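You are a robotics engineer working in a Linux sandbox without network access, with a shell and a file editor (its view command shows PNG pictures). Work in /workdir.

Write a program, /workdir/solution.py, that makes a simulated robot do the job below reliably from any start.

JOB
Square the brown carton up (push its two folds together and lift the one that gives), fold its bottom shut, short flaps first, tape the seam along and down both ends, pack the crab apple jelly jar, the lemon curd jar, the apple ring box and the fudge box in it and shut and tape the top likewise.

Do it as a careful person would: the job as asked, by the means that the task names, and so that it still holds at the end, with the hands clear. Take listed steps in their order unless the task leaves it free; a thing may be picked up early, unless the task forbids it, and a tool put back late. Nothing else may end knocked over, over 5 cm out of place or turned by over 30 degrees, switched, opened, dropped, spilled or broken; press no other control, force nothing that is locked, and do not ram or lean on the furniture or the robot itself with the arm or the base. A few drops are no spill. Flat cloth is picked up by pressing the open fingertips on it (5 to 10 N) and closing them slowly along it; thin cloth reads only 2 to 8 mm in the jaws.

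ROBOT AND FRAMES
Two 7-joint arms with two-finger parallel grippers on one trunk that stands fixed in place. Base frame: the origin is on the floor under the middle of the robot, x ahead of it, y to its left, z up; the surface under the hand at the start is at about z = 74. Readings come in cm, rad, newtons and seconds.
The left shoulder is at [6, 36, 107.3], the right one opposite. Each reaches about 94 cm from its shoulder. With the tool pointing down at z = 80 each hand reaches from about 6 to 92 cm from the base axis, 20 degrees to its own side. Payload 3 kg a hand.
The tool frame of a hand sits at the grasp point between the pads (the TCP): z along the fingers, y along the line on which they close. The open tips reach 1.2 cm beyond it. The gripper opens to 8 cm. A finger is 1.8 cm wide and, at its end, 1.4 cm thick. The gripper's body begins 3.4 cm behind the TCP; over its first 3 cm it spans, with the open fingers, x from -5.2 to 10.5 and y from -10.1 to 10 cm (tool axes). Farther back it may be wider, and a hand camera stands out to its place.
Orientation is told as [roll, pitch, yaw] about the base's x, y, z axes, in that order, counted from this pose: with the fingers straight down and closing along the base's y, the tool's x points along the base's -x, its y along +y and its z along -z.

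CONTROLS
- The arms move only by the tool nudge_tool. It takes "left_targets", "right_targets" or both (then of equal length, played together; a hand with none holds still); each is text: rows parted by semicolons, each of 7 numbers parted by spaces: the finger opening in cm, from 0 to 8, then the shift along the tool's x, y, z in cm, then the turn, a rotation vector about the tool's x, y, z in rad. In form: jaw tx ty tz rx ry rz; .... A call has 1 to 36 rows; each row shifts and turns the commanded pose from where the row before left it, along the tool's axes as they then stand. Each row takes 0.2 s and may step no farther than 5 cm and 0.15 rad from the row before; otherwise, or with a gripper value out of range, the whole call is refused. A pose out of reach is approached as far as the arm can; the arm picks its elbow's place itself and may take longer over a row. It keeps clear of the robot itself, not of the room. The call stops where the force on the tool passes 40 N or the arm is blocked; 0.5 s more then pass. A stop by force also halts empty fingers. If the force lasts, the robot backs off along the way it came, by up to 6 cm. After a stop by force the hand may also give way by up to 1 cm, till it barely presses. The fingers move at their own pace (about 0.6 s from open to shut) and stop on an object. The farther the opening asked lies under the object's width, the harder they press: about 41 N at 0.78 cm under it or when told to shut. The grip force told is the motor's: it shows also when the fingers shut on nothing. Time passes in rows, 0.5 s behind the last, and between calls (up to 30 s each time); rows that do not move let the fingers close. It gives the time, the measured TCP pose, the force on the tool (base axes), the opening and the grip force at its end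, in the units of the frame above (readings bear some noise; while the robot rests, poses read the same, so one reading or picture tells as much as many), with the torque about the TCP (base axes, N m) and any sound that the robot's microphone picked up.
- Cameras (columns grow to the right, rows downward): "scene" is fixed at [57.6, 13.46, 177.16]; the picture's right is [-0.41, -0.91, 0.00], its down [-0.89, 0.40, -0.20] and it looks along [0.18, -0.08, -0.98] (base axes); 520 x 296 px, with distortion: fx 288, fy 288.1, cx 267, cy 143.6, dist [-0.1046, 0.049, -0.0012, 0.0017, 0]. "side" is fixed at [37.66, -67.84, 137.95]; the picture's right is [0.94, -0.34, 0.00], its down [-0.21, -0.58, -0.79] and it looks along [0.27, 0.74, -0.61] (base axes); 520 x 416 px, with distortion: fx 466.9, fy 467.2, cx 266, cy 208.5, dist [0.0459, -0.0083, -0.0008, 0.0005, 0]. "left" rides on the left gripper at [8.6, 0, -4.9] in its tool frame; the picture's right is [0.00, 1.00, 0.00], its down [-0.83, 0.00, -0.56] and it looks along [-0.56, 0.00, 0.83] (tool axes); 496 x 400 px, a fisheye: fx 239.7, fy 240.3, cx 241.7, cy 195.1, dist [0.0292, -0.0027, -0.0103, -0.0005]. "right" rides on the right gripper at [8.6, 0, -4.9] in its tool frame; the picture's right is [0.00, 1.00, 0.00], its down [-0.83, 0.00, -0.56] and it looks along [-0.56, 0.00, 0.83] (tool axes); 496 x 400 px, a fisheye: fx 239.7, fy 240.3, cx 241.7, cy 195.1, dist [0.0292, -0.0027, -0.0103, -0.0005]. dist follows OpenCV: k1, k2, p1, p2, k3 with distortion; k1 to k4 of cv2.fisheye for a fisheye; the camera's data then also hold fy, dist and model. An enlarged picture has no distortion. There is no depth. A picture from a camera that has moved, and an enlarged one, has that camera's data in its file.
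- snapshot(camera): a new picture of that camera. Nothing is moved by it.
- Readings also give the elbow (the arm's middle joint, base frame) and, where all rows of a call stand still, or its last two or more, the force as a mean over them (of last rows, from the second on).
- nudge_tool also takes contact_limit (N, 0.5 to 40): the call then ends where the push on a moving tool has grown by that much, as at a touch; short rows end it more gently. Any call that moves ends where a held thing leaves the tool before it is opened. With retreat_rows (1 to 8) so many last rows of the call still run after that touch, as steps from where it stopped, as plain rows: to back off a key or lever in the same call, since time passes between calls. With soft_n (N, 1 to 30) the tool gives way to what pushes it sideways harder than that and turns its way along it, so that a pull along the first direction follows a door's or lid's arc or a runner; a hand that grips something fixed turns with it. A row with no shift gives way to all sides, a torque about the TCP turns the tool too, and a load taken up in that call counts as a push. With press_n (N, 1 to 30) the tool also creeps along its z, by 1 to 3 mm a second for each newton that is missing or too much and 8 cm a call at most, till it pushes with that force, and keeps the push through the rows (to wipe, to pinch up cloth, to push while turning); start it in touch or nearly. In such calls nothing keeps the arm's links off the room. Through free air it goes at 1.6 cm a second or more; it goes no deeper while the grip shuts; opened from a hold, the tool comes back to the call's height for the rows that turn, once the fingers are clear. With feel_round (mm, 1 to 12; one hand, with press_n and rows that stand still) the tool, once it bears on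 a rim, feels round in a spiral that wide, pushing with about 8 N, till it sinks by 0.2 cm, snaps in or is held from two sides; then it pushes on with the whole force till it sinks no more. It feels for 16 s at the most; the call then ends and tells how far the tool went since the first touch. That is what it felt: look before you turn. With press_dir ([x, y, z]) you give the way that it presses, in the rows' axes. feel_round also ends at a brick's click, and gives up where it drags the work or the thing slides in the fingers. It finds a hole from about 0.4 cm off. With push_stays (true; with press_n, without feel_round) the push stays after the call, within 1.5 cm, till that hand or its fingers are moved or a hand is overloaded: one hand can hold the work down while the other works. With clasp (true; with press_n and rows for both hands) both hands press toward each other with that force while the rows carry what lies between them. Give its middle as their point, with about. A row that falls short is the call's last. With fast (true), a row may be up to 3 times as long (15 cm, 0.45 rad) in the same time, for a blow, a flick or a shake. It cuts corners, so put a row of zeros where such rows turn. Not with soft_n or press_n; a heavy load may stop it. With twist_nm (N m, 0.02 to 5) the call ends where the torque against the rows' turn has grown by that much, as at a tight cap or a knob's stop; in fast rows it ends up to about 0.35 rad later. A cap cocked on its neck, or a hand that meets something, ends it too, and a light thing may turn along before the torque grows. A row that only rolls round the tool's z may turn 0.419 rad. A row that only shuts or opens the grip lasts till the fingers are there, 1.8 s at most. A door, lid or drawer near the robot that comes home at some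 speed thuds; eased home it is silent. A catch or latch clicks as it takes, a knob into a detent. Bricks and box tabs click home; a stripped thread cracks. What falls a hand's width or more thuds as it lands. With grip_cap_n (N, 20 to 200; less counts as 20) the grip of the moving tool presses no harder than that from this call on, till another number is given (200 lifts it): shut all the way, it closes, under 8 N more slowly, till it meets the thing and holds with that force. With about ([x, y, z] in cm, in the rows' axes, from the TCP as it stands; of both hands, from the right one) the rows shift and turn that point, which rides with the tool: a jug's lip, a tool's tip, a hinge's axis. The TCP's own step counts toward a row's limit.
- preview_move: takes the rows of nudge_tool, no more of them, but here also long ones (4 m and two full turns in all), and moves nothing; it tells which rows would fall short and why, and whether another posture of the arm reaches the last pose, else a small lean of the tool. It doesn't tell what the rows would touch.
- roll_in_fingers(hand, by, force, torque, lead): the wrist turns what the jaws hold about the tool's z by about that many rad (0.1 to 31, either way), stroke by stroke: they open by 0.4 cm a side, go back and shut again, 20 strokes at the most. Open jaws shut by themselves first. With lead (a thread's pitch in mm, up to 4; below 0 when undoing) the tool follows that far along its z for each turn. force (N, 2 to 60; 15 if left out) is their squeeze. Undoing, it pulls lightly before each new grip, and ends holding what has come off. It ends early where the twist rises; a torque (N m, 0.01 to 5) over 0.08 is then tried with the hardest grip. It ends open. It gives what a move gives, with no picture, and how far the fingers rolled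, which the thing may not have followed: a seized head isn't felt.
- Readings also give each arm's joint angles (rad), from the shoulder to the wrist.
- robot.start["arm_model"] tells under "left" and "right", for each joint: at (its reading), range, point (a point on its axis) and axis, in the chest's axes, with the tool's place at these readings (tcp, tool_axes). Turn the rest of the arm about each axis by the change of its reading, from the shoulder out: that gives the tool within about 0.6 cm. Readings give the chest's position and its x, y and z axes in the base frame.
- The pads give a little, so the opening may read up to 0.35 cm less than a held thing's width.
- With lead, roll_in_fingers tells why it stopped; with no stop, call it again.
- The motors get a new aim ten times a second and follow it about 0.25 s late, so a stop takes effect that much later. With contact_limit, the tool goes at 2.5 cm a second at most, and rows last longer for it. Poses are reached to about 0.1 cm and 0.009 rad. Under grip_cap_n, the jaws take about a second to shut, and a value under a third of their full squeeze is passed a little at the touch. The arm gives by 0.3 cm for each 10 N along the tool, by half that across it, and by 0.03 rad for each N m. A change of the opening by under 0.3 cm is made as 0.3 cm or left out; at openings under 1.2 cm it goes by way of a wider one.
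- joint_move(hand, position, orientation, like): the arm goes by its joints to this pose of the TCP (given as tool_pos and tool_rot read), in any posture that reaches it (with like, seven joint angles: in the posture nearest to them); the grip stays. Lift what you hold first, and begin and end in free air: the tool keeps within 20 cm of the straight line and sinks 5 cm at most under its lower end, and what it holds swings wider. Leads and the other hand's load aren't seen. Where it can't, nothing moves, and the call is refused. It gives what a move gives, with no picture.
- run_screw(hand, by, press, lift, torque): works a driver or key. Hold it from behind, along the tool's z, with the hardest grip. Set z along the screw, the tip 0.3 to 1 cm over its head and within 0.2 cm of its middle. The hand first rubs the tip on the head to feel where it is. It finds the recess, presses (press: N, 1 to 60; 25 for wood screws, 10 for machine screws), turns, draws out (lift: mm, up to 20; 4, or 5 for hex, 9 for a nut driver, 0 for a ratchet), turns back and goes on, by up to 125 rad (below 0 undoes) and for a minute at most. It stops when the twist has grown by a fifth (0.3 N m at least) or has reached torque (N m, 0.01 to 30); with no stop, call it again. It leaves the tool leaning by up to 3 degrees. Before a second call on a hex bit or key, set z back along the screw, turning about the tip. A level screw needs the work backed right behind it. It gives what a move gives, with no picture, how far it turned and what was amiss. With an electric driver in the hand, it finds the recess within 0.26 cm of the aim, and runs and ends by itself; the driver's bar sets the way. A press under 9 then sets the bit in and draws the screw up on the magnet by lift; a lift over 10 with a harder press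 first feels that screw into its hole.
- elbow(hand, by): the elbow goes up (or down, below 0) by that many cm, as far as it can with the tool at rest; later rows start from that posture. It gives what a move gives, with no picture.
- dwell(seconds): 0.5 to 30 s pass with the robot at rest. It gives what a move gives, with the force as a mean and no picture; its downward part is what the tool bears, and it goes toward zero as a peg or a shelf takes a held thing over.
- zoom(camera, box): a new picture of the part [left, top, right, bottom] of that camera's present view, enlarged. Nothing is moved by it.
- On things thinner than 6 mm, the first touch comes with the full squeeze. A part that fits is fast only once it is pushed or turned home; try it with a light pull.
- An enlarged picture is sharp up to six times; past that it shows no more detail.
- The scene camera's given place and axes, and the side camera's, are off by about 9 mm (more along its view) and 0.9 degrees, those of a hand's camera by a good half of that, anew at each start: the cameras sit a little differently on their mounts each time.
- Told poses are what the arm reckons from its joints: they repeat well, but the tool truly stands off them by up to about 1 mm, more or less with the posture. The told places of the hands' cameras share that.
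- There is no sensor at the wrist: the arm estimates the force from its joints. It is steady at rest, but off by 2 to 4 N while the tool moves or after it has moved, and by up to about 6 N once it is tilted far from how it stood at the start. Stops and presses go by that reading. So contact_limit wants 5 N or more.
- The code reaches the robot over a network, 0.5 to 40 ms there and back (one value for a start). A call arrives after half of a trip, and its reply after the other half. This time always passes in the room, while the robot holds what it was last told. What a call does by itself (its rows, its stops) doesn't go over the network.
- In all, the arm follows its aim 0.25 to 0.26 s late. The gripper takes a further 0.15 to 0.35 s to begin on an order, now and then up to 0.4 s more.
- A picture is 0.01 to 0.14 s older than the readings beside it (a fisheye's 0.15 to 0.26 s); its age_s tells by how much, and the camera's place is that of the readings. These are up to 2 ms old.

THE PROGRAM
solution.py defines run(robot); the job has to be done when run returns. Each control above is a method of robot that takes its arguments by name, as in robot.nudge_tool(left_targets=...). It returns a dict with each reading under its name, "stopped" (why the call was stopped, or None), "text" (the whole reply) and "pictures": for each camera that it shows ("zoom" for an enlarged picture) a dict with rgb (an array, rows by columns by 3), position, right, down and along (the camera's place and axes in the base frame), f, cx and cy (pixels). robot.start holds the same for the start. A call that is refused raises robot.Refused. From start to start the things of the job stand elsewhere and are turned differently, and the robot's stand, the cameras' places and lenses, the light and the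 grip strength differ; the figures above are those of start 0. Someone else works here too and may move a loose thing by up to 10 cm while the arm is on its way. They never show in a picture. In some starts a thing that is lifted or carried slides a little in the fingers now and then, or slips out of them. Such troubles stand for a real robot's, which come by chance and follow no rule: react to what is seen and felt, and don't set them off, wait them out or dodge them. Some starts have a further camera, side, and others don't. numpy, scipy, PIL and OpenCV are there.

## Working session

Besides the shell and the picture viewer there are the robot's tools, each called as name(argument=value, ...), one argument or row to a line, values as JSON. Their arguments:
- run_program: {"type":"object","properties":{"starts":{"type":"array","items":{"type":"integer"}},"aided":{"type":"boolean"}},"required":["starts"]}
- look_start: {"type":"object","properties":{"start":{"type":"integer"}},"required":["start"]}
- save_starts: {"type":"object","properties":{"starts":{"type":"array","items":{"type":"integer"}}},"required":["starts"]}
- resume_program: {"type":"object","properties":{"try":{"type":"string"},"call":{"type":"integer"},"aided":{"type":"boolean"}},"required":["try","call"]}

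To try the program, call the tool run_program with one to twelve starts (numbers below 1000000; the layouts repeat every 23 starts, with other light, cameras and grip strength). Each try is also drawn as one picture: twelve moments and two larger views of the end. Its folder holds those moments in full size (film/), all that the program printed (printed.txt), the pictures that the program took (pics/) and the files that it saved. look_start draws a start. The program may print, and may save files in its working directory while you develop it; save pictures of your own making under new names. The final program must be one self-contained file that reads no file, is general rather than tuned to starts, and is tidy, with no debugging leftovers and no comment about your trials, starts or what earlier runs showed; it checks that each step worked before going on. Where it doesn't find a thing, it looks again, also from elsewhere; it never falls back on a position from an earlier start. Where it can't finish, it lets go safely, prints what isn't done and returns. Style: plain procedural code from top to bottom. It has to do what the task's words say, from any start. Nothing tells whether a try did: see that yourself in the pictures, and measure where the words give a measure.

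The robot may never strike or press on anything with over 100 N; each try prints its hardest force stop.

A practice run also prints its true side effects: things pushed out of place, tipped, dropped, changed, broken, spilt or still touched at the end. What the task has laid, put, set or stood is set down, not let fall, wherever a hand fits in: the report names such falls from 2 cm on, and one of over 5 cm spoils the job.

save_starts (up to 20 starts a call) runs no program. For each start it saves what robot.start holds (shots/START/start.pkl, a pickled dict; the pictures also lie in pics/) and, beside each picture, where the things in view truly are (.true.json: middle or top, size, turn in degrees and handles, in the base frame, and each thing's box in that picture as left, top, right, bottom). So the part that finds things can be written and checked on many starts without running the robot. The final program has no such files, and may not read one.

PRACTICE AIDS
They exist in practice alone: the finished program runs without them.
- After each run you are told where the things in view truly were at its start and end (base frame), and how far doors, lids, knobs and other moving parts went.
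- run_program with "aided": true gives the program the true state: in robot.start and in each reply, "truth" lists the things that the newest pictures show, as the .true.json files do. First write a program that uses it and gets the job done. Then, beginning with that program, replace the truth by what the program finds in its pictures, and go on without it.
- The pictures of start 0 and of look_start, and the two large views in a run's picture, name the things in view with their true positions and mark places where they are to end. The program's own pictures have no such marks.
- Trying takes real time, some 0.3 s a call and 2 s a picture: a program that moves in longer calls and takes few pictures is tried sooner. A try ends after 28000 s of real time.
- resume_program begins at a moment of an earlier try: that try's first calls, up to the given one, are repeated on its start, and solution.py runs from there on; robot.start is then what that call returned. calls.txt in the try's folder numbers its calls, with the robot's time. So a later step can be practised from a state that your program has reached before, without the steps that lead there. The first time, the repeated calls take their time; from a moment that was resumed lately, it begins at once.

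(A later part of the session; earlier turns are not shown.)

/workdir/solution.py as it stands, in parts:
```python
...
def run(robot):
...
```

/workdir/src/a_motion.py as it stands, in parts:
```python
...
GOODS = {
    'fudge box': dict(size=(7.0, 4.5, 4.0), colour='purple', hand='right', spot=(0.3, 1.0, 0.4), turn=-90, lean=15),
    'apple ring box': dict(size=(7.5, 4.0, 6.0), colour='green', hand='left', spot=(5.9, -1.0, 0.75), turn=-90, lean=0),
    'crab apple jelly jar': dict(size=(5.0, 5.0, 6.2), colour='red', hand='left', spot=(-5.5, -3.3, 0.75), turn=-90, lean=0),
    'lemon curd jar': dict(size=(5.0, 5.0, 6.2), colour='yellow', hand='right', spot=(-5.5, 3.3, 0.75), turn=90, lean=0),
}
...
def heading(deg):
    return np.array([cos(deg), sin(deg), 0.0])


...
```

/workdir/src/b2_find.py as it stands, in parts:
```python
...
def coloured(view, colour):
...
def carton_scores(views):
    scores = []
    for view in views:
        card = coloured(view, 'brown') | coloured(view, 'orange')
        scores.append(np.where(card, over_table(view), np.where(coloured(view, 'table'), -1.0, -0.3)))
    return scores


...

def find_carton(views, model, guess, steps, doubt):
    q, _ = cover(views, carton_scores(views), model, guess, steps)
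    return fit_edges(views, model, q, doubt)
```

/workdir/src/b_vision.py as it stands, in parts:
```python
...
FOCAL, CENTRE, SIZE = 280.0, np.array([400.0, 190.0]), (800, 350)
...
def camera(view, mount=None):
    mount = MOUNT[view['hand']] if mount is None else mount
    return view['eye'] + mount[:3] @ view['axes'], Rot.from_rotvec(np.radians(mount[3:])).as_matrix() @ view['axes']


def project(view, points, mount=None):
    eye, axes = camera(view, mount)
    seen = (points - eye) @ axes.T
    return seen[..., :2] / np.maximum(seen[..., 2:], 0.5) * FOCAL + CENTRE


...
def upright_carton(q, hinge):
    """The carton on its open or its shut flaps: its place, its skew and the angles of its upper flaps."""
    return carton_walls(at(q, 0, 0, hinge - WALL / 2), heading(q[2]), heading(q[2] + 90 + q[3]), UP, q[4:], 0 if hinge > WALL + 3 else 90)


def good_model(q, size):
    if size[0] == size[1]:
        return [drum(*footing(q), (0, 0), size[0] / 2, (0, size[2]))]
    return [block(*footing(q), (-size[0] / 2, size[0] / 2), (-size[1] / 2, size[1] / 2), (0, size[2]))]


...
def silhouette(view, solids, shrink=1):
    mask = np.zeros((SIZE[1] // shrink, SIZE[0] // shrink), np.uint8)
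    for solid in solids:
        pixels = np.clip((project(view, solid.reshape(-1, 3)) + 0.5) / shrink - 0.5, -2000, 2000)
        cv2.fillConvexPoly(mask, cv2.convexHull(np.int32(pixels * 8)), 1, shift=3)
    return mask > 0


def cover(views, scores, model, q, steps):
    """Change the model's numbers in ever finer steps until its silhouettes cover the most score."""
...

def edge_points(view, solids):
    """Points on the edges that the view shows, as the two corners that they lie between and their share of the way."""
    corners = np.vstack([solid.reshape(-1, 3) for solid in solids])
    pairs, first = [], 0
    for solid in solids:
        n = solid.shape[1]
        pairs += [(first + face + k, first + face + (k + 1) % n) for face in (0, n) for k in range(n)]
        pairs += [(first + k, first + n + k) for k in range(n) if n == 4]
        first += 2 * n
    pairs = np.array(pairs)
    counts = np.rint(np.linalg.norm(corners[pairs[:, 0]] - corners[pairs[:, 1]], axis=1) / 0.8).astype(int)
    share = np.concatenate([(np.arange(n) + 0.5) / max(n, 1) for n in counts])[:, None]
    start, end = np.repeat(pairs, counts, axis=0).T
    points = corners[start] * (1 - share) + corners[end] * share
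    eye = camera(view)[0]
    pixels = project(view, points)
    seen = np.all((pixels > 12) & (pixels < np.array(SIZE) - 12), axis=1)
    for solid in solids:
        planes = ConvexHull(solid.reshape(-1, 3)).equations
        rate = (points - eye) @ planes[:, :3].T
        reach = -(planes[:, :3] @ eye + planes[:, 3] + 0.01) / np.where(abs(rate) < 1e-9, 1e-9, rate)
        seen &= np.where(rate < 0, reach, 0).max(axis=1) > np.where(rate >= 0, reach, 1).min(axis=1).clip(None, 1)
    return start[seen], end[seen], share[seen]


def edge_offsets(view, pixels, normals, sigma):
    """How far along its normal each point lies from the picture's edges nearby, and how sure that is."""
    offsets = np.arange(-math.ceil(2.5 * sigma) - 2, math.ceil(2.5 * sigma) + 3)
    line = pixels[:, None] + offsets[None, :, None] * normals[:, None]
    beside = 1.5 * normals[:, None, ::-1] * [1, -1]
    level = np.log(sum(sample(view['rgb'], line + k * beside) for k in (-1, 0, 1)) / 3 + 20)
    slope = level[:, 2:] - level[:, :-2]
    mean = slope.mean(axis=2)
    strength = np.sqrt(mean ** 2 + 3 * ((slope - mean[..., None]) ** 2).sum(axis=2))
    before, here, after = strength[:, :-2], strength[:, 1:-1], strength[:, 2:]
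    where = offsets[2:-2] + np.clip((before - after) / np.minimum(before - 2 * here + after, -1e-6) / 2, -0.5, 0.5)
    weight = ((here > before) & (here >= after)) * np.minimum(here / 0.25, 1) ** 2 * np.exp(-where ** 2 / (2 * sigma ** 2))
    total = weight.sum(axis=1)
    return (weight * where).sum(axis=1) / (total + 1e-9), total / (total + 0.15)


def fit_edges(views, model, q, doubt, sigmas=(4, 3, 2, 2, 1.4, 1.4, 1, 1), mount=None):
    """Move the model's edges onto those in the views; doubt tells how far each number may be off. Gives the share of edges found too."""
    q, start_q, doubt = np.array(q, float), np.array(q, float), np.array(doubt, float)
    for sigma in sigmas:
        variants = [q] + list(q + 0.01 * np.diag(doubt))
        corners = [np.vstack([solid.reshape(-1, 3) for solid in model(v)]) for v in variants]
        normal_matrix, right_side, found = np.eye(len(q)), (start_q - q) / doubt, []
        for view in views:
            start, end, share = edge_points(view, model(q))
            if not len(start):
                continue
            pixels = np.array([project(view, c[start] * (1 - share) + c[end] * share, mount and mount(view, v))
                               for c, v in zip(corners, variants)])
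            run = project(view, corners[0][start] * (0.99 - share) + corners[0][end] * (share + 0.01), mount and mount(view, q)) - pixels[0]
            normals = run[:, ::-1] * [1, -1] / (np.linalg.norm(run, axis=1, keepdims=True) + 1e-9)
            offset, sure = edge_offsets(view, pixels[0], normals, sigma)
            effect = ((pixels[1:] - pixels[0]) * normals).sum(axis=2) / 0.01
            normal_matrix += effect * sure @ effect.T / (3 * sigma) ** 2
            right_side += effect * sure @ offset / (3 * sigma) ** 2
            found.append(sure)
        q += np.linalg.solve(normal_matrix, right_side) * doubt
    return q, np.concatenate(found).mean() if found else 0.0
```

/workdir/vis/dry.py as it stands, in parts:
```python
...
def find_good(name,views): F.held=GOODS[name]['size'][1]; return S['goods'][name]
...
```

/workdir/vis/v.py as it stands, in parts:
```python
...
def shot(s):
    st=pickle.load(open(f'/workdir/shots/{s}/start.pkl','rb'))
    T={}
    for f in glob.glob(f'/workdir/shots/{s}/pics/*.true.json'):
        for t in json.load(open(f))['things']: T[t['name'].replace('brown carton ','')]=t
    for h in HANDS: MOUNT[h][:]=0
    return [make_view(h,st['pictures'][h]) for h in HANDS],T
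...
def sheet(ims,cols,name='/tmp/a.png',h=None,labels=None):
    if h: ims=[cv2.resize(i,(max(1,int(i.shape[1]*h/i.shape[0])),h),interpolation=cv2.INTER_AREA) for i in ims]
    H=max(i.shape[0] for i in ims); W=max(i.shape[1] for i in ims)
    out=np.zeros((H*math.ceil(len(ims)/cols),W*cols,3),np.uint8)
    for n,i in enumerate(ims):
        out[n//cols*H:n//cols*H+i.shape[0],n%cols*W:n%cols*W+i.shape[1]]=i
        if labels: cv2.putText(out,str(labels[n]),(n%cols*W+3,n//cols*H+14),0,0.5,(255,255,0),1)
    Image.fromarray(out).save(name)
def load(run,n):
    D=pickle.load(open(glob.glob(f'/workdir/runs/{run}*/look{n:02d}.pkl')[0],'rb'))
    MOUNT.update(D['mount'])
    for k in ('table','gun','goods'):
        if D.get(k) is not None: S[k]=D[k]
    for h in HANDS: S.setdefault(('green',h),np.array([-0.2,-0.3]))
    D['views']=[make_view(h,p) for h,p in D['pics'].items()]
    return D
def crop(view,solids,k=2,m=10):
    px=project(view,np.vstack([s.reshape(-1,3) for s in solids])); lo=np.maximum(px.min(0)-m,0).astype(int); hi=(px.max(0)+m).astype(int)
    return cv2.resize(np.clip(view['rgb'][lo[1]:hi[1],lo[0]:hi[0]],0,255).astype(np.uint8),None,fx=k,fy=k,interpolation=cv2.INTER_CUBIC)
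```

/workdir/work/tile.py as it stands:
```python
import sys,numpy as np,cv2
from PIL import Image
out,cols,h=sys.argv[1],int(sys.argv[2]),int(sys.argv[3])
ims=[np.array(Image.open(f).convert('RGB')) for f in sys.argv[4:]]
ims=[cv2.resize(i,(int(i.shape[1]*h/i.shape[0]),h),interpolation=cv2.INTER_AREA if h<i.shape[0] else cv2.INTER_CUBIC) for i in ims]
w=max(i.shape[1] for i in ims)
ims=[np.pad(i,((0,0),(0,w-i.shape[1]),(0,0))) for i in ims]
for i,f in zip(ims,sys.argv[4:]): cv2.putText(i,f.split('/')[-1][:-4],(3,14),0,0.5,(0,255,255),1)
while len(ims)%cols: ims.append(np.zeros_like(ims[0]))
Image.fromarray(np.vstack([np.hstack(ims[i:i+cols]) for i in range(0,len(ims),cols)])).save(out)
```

```bash
cd /workdir/vis; cat > t10.py <<'E'
from v import *
ims=[];lab=[]
for n in map(int,sys.argv[2:]):
    D=load(sys.argv[1],n); name=D['kind']; v=D['views'][0]
    m=good_model(D['true'],GOODS[name]['size'])
    q=find_good(name,D['views'])
    c=crop(v,m,3,30); ims.append(np.uint8(255*(c/255.)**0.65)); lab.append(f'{n} {None if q is None else np.round(q-D["true"],1)}')
    vv=dict(v); vv['rgb']=np.dstack([coloured(v,GOODS[name]['colour'])*255,coloured(v,'table')*120,silhouette(v,m)*120]).astype(np.float32)
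    ims.append(crop(vv,m,3,30)); lab.append('')
sheet(ims,4,h=260,labels=lab)
E
python3 t10.py 060 4 5 6 7 21 24 27 30
```

```text
(no output)
```

View /tmp/a.png

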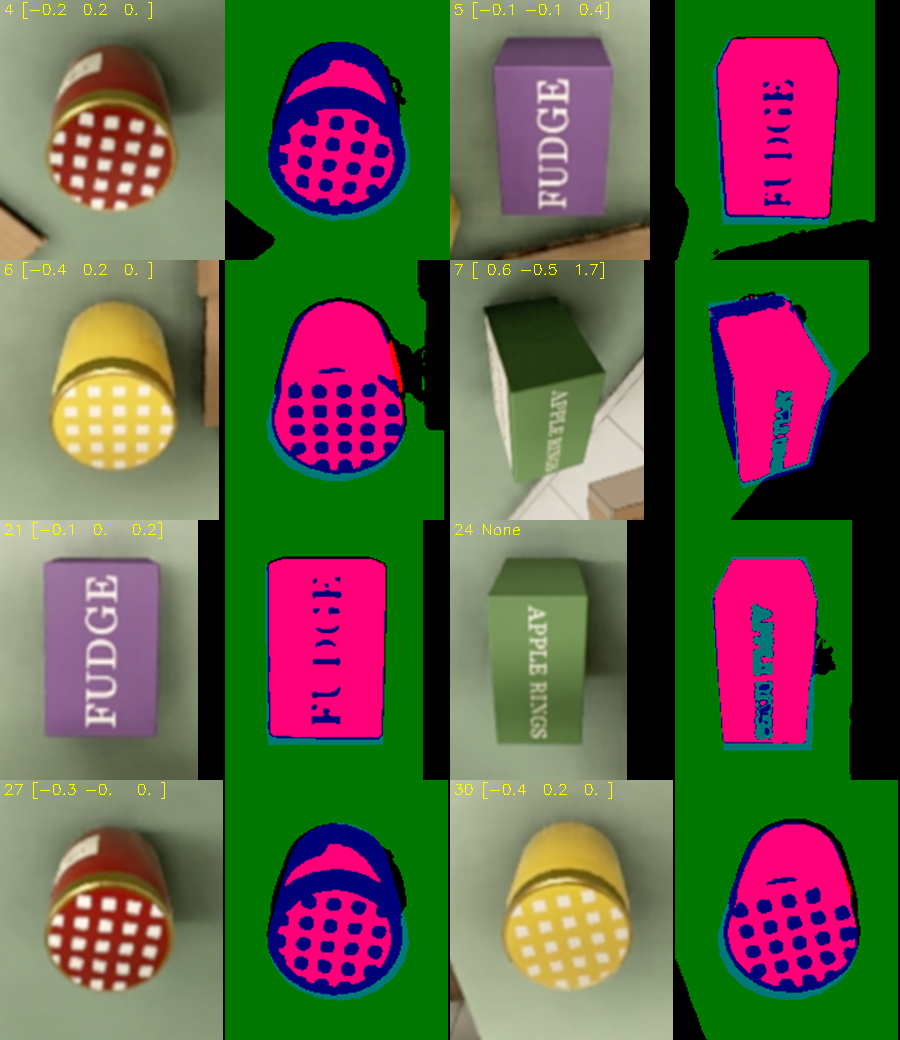

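```bash
cd /workdir/vis; python3 - <<'E'
from v import *
for s in (0,5,11):
    V,T=shot(s)
    print({n:T[n].get('size') for n in list(GOODS)+['red tape gun'] if n in T})
print(T['crab apple jelly jar']); print(list(T))
E
cat > t11.py <<'E'
from v import *
ims=[]
for n in map(int,sys.argv[2:]):
    D=load(sys.argv[1],n)
    for v in D['views']:
        c=np.clip(v['rgb'][:,100:700],0,255); ims.append(np.uint8(255*(c/255.)**0.65))
sheet(ims,3)
E
python3 t11.py 060 22 25 28 31 32
```

```text
{'fudge box': [7.0, 4.5, 4.0], 'apple ring box': [7.5, 4.0, 6.0], 'crab apple jelly jar': [5.0, 5.0, 6.2], 'lemon curd jar': [5.0, 5.0, 6.2], 'red tape gun': [30.7, 12.5, 5.8]}
{'fudge box': [7.0, 4.5, 4.0], 'apple ring box': [7.5, 4.0, 6.0], 'crab apple jelly jar': [5.0, 5.0, 6.2], 'lemon curd jar': [5.0, 5.0, 6.2], 'red tape gun': [30.7, 12.5, 5.8]}
{'fudge box': [7.0, 4.5, 4.0], 'apple ring box': [7.5, 4.0, 6.0], 'crab apple jelly jar': [5.0, 5.0, 6.2], 'lemon curd jar': [5.0, 5.0, 6.2], 'red tape gun': [30.7, 12.5, 5.8]}
{'name': 'crab apple jelly jar', 'centre': [60.7, 6.5, 77.1], 'size': [5.0, 5.0, 6.2], 'yaw': 118.0, 'tilt': 0, 'foot_top_z': [74.0, 80.2], 'box': [153, 117, 201, 169]}
['brown carton', 'crab apple jelly jar', 'inside', 'lemon curd jar', 'apple ring box', 'fudge box', 'back bottom flap', 'right bottom flap', 'left bottom flap', 'red tape gun', 'left wall', 'front bottom flap', 'right wall', 'back wall', 'left top flap', 'front top flap']
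```

View /tmp/a.png

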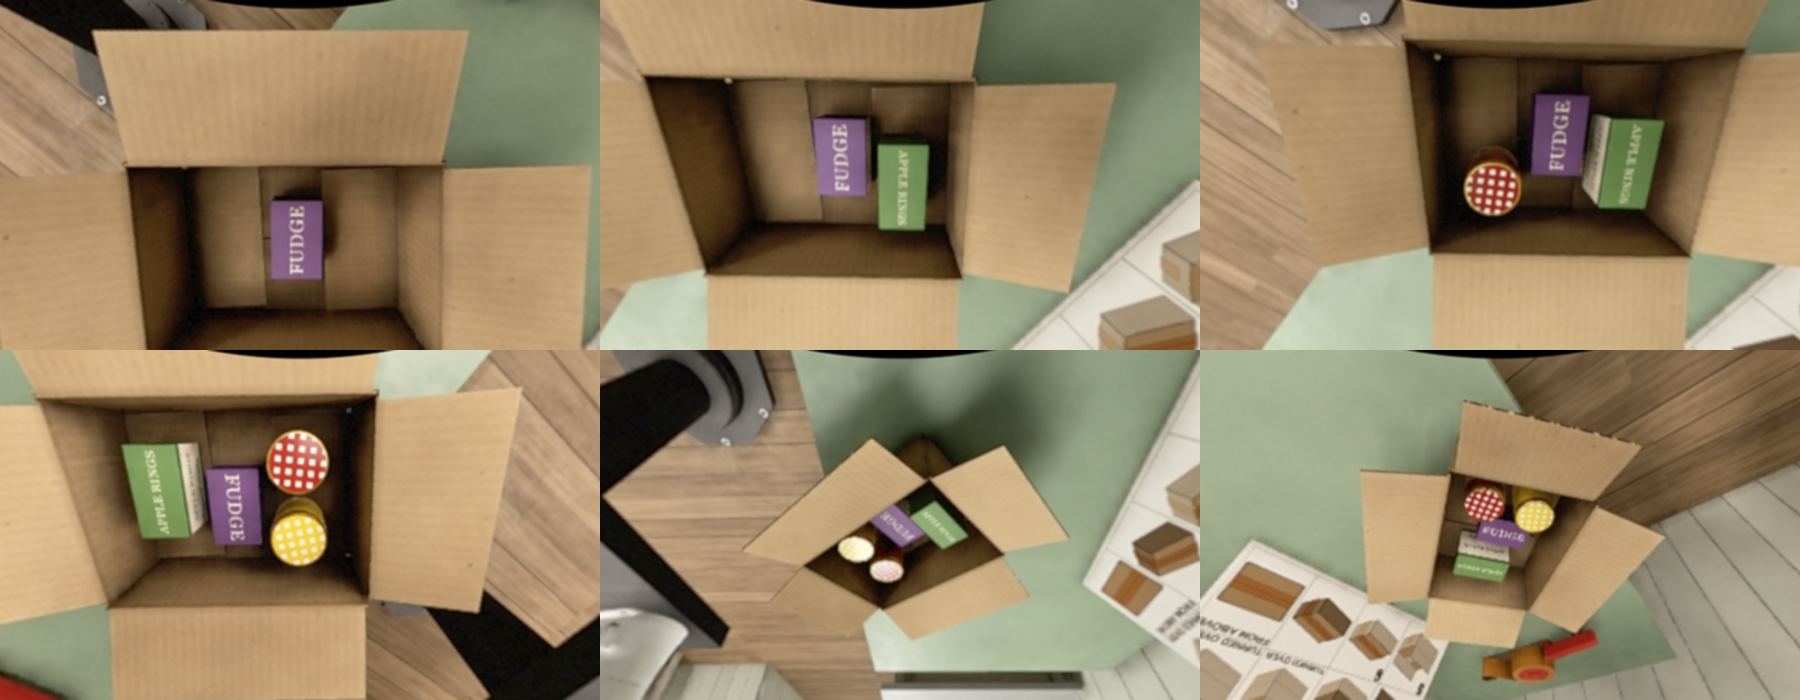

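```bash
cd /workdir/vis; cat > t12.py <<'E'
from v import *
best=[]
for n in (1,2,3,7,8,9,11,14,15):
    D=load('060',n)
    for h,p in D['pics'].items():
        v=[w for w in D['views'] if w['hand']==h][0]
        X,Y=np.mgrid[125:85:-0.08,35:-35:-0.08]
        P=np.dstack([X,Y,X*0+74])
        eye=np.array(p['position']); A=np.array([p['right'],p['down'],p['along']]); r=(P-eye)@A.T
        sp=np.hypot(r[...,0],r[...,1]); an=np.arctan2(sp,r[...,2]); sc=an*np.polyval([*p['dist'][::-1],1],an**2)/sp
        im=cv2.remap(p['rgb'],np.float32(r[...,0]*sc*p['f']+p['cx']),np.float32(r[...,1]*sc*p['fy']+p['cy']),cv2.INTER_CUBIC)
        if (n,h) in ((3,'left'),(3,'right'),(7,'left'),(11,'right')): best.append(im)
sheet(best,2)
E
python3 t12.py; ls ../runs/*/pics/*zoom*.png 2>/dev/null | head
```

```text
../runs/003_start0/pics/001_zoom.png
../runs/003_start0/pics/004_zoom.png
../runs/003_start0/pics/005_zoom.png
../runs/003_start0/pics/009_zoom.png
../runs/004_start0/pics/004_zoom.png
../runs/004_start0/pics/005_zoom.png
../runs/004_start0/pics/010_zoom.png
../runs/004_start0/pics/015_zoom.png
../runs/004_start0/pics/020_zoom.png
../runs/004_start0/pics/022_zoom.png
```

View /tmp/a.png

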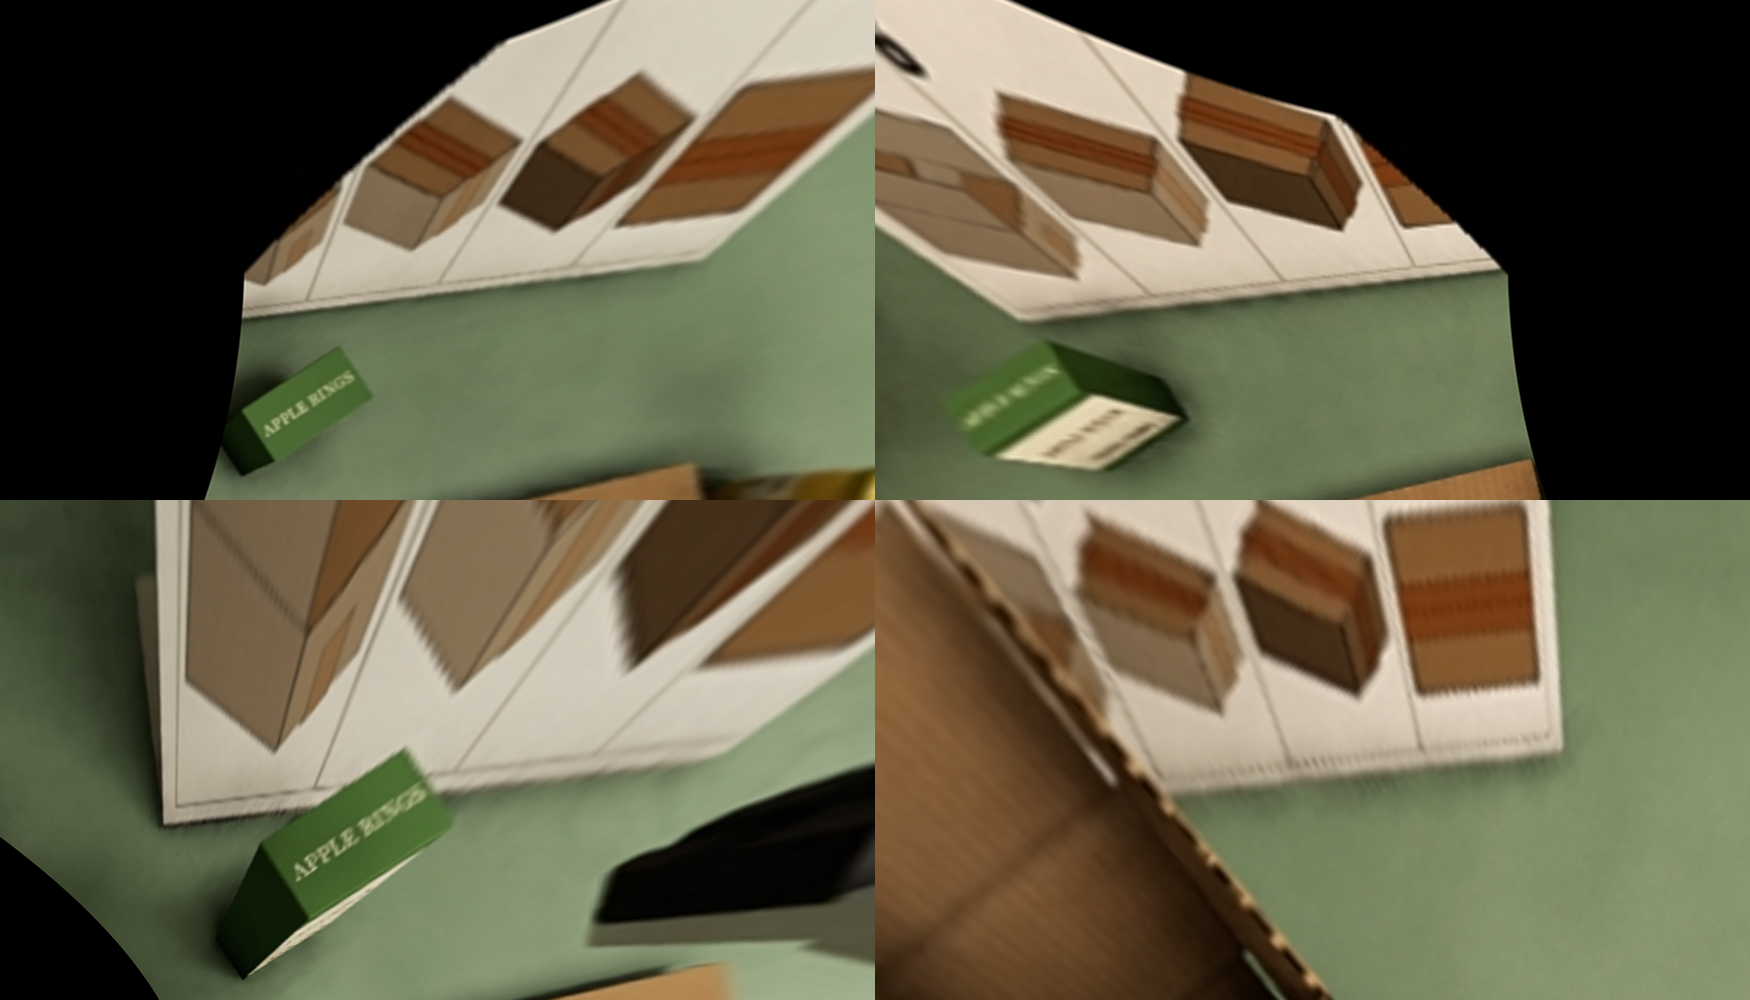

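```bash
cd /workdir; ls runs/00[12]*/pics | head -30; python3 work/tile.py /tmp/a.png 2 450 runs/003_start0/pics/001_zoom.png start0/pics/000_side.png start0/pics/000_scene.png start0/pics/000_left.png
```

```text
ls: cannot access 'runs/00[12]*/pics': No such file or directory
```

View /tmp/a.png

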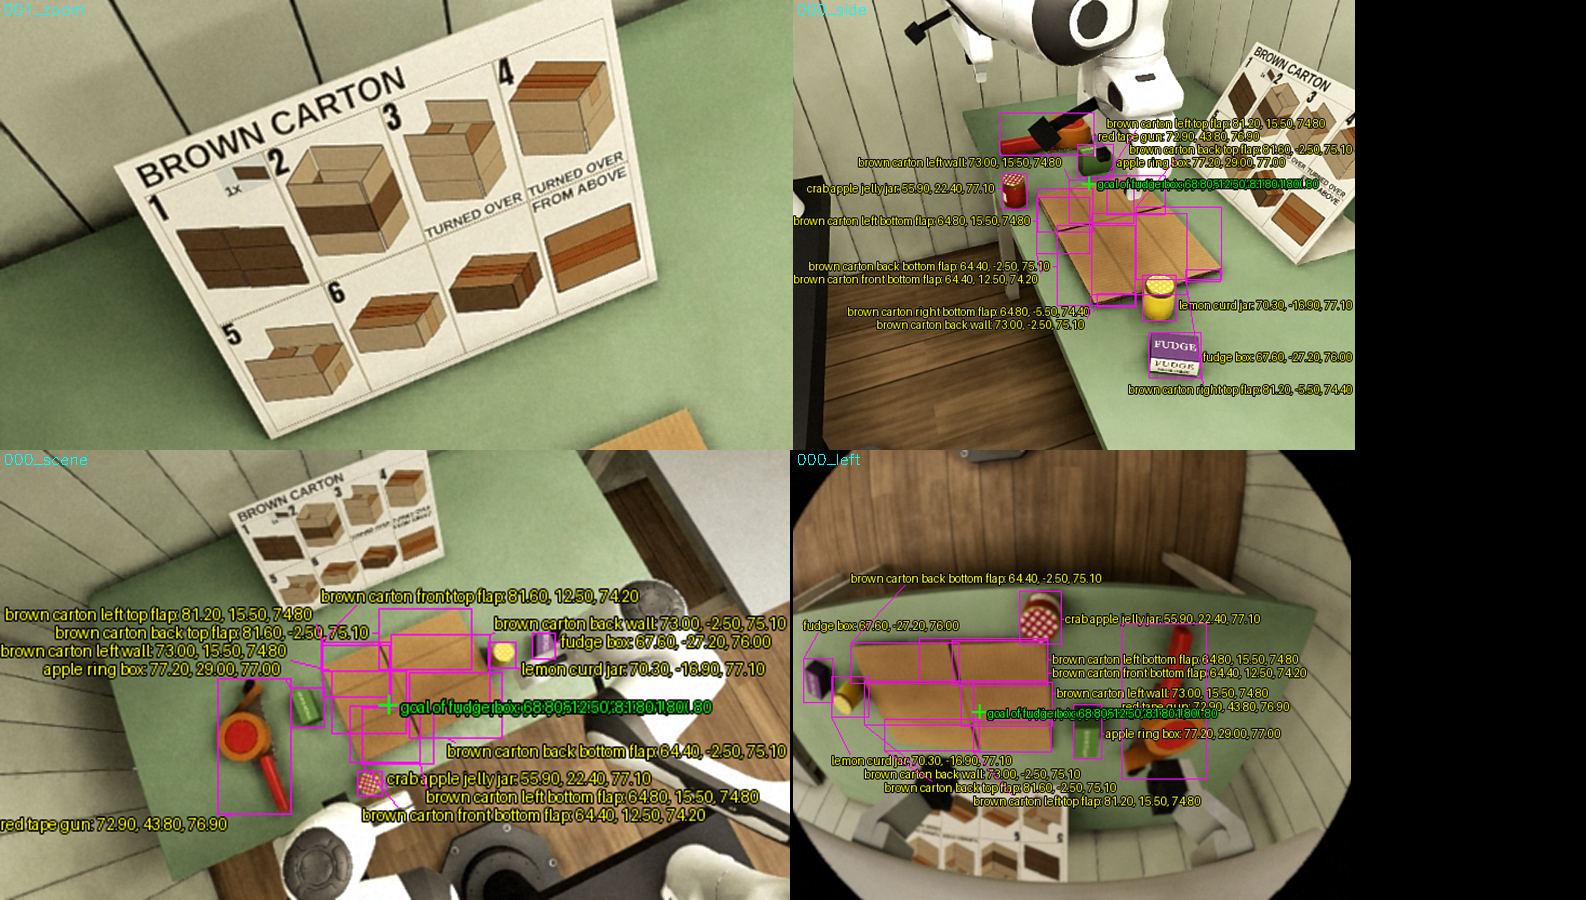

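```bash
cd /workdir; python3 - <<'E'
s=open('src/b_vision.py').read()
a=s.index("def edge_points"); b=s.index("def edge_offsets")
s=s[:a]+'''def visible(view, points, solids):
    """Which of the points lie in the view with none of the solids before them."""
    eye, pixels = camera(view)[0], project(view, points)
    seen = np.all((pixels > 12) & (pixels < np.array(SIZE) - 12), axis=1)
    for solid in solids:
        planes = ConvexHull(solid.reshape(-1, 3)).equations
        rate = (points - eye) @ planes[:, :3].T
        reach = -(planes[:, :3] @ eye + planes[:, 3] + 0.01) / np.where(abs(rate) < 1e-9, 1e-9, rate)
        seen &= np.where(rate < 0, reach, 0).max(axis=1) > np.where(rate >= 0, reach, 1).min(axis=1).clip(None, 1)
    return seen


def edge_points(view, solids):
    """Points on the edges that the view shows, as the two corners that they lie between and their share of the way."""
    corners = np.vstack([solid.reshape(-1, 3) for solid in solids])
    pairs, first = [], 0
    for solid in solids:
        n = solid.shape[1]
        pairs += [(first + face + k, first + face + (k + 1) % n) for face in (0, n) for k in range(n)]
        pairs += [(first + k, first + n + k) for k in range(n) if n == 4]
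        first += 2 * n
    pairs = np.array(pairs)
    counts = np.rint(np.linalg.norm(corners[pairs[:, 0]] - corners[pairs[:, 1]], axis=1) / 0.8).astype(int)
    share = np.concatenate([(np.arange(n) + 0.5) / max(n, 1) for n in counts])[:, None]
    start, end = np.repeat(pairs, counts, axis=0).T
    seen = visible(view, corners[start] * (1 - share) + corners[end] * share, solids)
    return start[seen], end[seen], share[seen]


def square_to(runs):
    return runs[:, ::-1] * [1, -1] / (np.linalg.norm(runs, axis=1, keepdims=True) + 1e-9)


'''+s[b:]
s=s.replace("""            normals = run[:, ::-1] * [1, -1] / (np.linalg.norm(run, axis=1, keepdims=True) + 1e-9)
""","""            normals = square_to(run)
""")
open('src/b_vision.py','w').write(s)
s=open('src/b2_find.py').read()
a=s.index("def find_carton")
s=s[:a]+'''def flap_angle(views, scores, q, hinge, k):
    """Try one flap at all angles and give that at which its rim lies on edges and its face on card."""
    angles = np.arange(-96, 91, 3)
    others = [solid for n, solid in enumerate(upright_carton(q, hinge)) if n != 3 * k + 1]
    flaps = np.array([upright_carton([*q[:4 + k], angle, *q[5 + k:]], hinge)[3 * k + 1] for angle in angles])
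    root, tip = (flaps[:, :, :2] + flaps[:, :, :1:-1]).transpose(1, 2, 0, 3) / 2
    share = np.linspace(0.15, 0.9, 10)[:, None, None]
    rim, ahead = (np.concatenate([a + (b - a) * t for a, b in ((root[0], tip[0]), (root[1], tip[1]), tip)]).reshape(-1, 3)
                  for t in (share, share + 0.01))
    worth = np.zeros(len(angles))
    for view, score in zip(views, scores):
        pixels = project(view, rim)
        sure = edge_offsets(view, pixels, square_to(project(view, ahead) - pixels), 1.6)[1]
        worth += (visible(view, rim, others) * (sure - 0.4)).reshape(-1, len(angles)).sum(axis=0)
        left = np.where(silhouette(view, others, 2), 0, score[::2, ::2])
        worth += [left[silhouette(view, [flap], 2)].sum() / 100 for flap in flaps]
    return angles[(worth - 2.0 * (abs(angles - q[4 + k]) > 12)).argmax()]


def agreement(views, solids):
    """How well a model of the carton fits: the share of it that shows card, less the card on the table that it leaves out."""
    inside = [silhouette(view, solids) for view in views]
    halo = [cv2.dilate(np.uint8(area), np.ones((41, 41))) > area for area in inside]
    scores = carton_scores(views)
    wrong = sum((area & (score == -1)).sum() + (ring & (score == 1)).sum() for area, ring, score in zip(inside, halo, scores))
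    return 1 - wrong / max(sum(area.sum() for area in inside), 1)


def find_lying(views, guess):
    q, _ = cover(views, carton_scores(views), lying_carton, guess, [2, 2, 6, 10])
    return fit_edges(views, lying_carton, q, [0.5, 0.5, 2, 3])


def find_upright(views, guess, hinge):
    def model(q):
        return upright_carton(q, hinge)

    scores = carton_scores(views)
    q, _ = cover(views, scores, model, guess, [2, 2, 6, 0, 0, 0, 0, 0])
    for _ in range(3):
        q, found = fit_edges(views, model, q, [0.5, 0.5, 2, 2, 5, 5, 5, 5])
        before = q.copy()
        for k in (1, 3, 0, 2):
            q[4 + k] = flap_angle(views, scores, q, hinge, k)
        if abs(q - before).max() < 8:
            return before, found
        q, _ = cover(views, scores, model, q, [1, 1, 3, 0, 0, 0, 0, 0])
    return fit_edges(views, model, q, [0.5, 0.5, 2, 2, 5, 5, 5, 5])
'''
open('src/b2_find.py','w').write(s)
E
cat > vis/t13.py <<'E'
from v import *
rng=np.random.default_rng(int(sys.argv[2]))
for f in sorted(glob.glob(f'/workdir/runs/{sys.argv[1]}*/look*.pkl')):
    D=load(sys.argv[1],int(f[-6:-4]))
    if D.get('kind')!='upright' or D['true'] is None: continue
    V,t,h=D['views'],D['true'],D['hinge']; t0=time.time()
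    q,fo=find_upright(V,D['guess'],h); o='%s %s e%s %.2f %.2f %.1fs'%(f[-6:-4],np.int32(t[4:]),np.round(q-t,1),fo,agreement(V,upright_carton(q,h)),time.time()-t0)
    g=t.copy(); g[4:]=[0,0,0,0] if abs(t[4])>30 else [60,0,60,0]
    q,fo=find_upright(V,g,h); o+=' | %.1f %.0f %.2f %.2f'%(abs(q-t)[:2].max(),abs(q-t)[2:].max(),fo,agreement(V,upright_carton(q,h)))
    g=np.array(D['guess']); g[:2]+=10*heading(rng.uniform(0,360))[:2]; g[2]+=rng.uniform(-25,25)
    q,fo=find_upright(V,g,h); o+=' | %.1f %.0f %.2f %.2f'%(abs(q-t)[:2].max(),abs(q-t)[2:].max(),fo,agreement(V,upright_carton(q,h)))
    print(o)
E
cd vis; time python3 t13.py 060 1
```

```text
10 [0 0 0 0] e[-0.1 -0.1 -0.3  0.9  0.6  1.3  1.1  0.2] 0.57 0.98 0.4s | 0.2 2 0.57 0.98 | 0.2 2 0.57 0.98
11 [0 0 0 0] e[-0.1 -0.   0.3 -0.9  2.   1.   0.9  0.8] 0.57 0.99 0.4s | 0.1 2 0.58 0.99 | 0.1 2 0.57 0.99
12 [67 -1 69 -1] e[-0.2 -0.1  0.2 -0.8 -0.7  0.3 -1.   0.8] 0.61 0.98 0.4s | 0.2 1 0.62 0.98 | 0.2 1 0.62 0.98
13 [88 53 88 52] e[-0.1 -0.1  0.4 -0.4 -0.7 -0.5 -1.   0.4] 0.60 0.97 0.4s | 0.2 2 0.60 0.97 | 0.1 1 0.60 0.97
16 [90 90 90 90] e[-0.1 -0.1  0.4 -0.3  0.8 -1.   0.7 -1.3] 0.55 0.97 0.4s | 0.1 2 0.55 0.97 | 0.1 1 0.55 0.97
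17 [90 90 90 90] e[-0.2 -0.  -0.1  0.6  0.5  0.3  0.3 -0.2] 0.55 0.99 0.4s | 0.2 33 0.53 0.98 | 0.2 1 0.55 0.99
18 [0 1 0 0] e[-0.1 -0.1 -0.3  0.6  0.5  0.4  1.3  0.7] 0.62 0.99 0.4s | 0.1 1 0.62 0.99 | 0.1 1 0.63 0.99
19 [0 1 0 0] e[-0.1 -0.1  0.4 -0.9  0.9 -0.1  1.1  1.7] 0.64 0.97 0.4s | 0.1 2 0.64 0.97 | 0.1 2 0.64 0.97
20 [-70 -72 -70 -71] e[-0.2 -0.   0.   0.1  0.9  0.9 -0.5  2.4] 0.72 0.98 0.4s | 0.1 123 0.66 0.96 | 0.2 2 0.72 0.98
23 [-70 -72 -70 -71] e[-0.1 -0.   0.   0.2  1.   0.9 -0.4  2.3] 0.72 0.98 0.4s | 0.1 2 0.72 0.98 | 0.1 2 0.72 0.98
26 [-70 -72 -70 -71] e[-0.1 -0.1 -0.5  0.4  0.9  0.9 -0.1  2.4] 0.69 0.97 0.4s | 1.3 161 0.16 0.74 | 0.1 2 0.69 0.97
29 [-70 -72 -71 -71] e[-0.1 -0.1 -0.2  0.3  0.8  0.8 -0.4  2.1] 0.70 0.97 0.4s | 1.6 157 0.17 0.76 | 0.1 2 0.70 0.97
32 [-70 -72 -71 -71] e[-0.1 -0.  -0.3  0.6  0.9  0.7 -0.8  1.8] 0.70 0.97 0.4s | 0.5 153 0.18 0.75 | 0.1 2 0.70 0.97
33 [-10 -11 -14  -9] e[-0.2 -0.   0.3 -0.5  1.3  0.2  1.4  0.8] 0.65 0.97 0.4s | 0.2 1 0.65 0.97 | 0.2 1 0.65 0.97
34 [ 50 -11  52  -9] e[-0.2 -0.1  0.5 -0.8  3.6  0.2  1.3  0.8] 0.69 0.98 0.4s | 0.2 1 0.69 0.98 | 0.2 4 0.69 0.98
35 [88 39 88 39] e[-0.2 -0.1  0.1 -0.   1.6  1.1  0.7  1.7] 0.62 0.99 0.4s | 0.2 2 0.62 0.99 | 0.2 2 0.63 0.99
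38 [89 90 89 90] e[-0.2 -0.   0.3 -0.7 -0.1 -0.2  2.   0.5] 0.55 1.00 0.4s | 0.2 4 0.52 1.00 | 0.2 2 0.55 1.00
real	0m35.170s
user	0m35.068s
sys	0m0.319s
```

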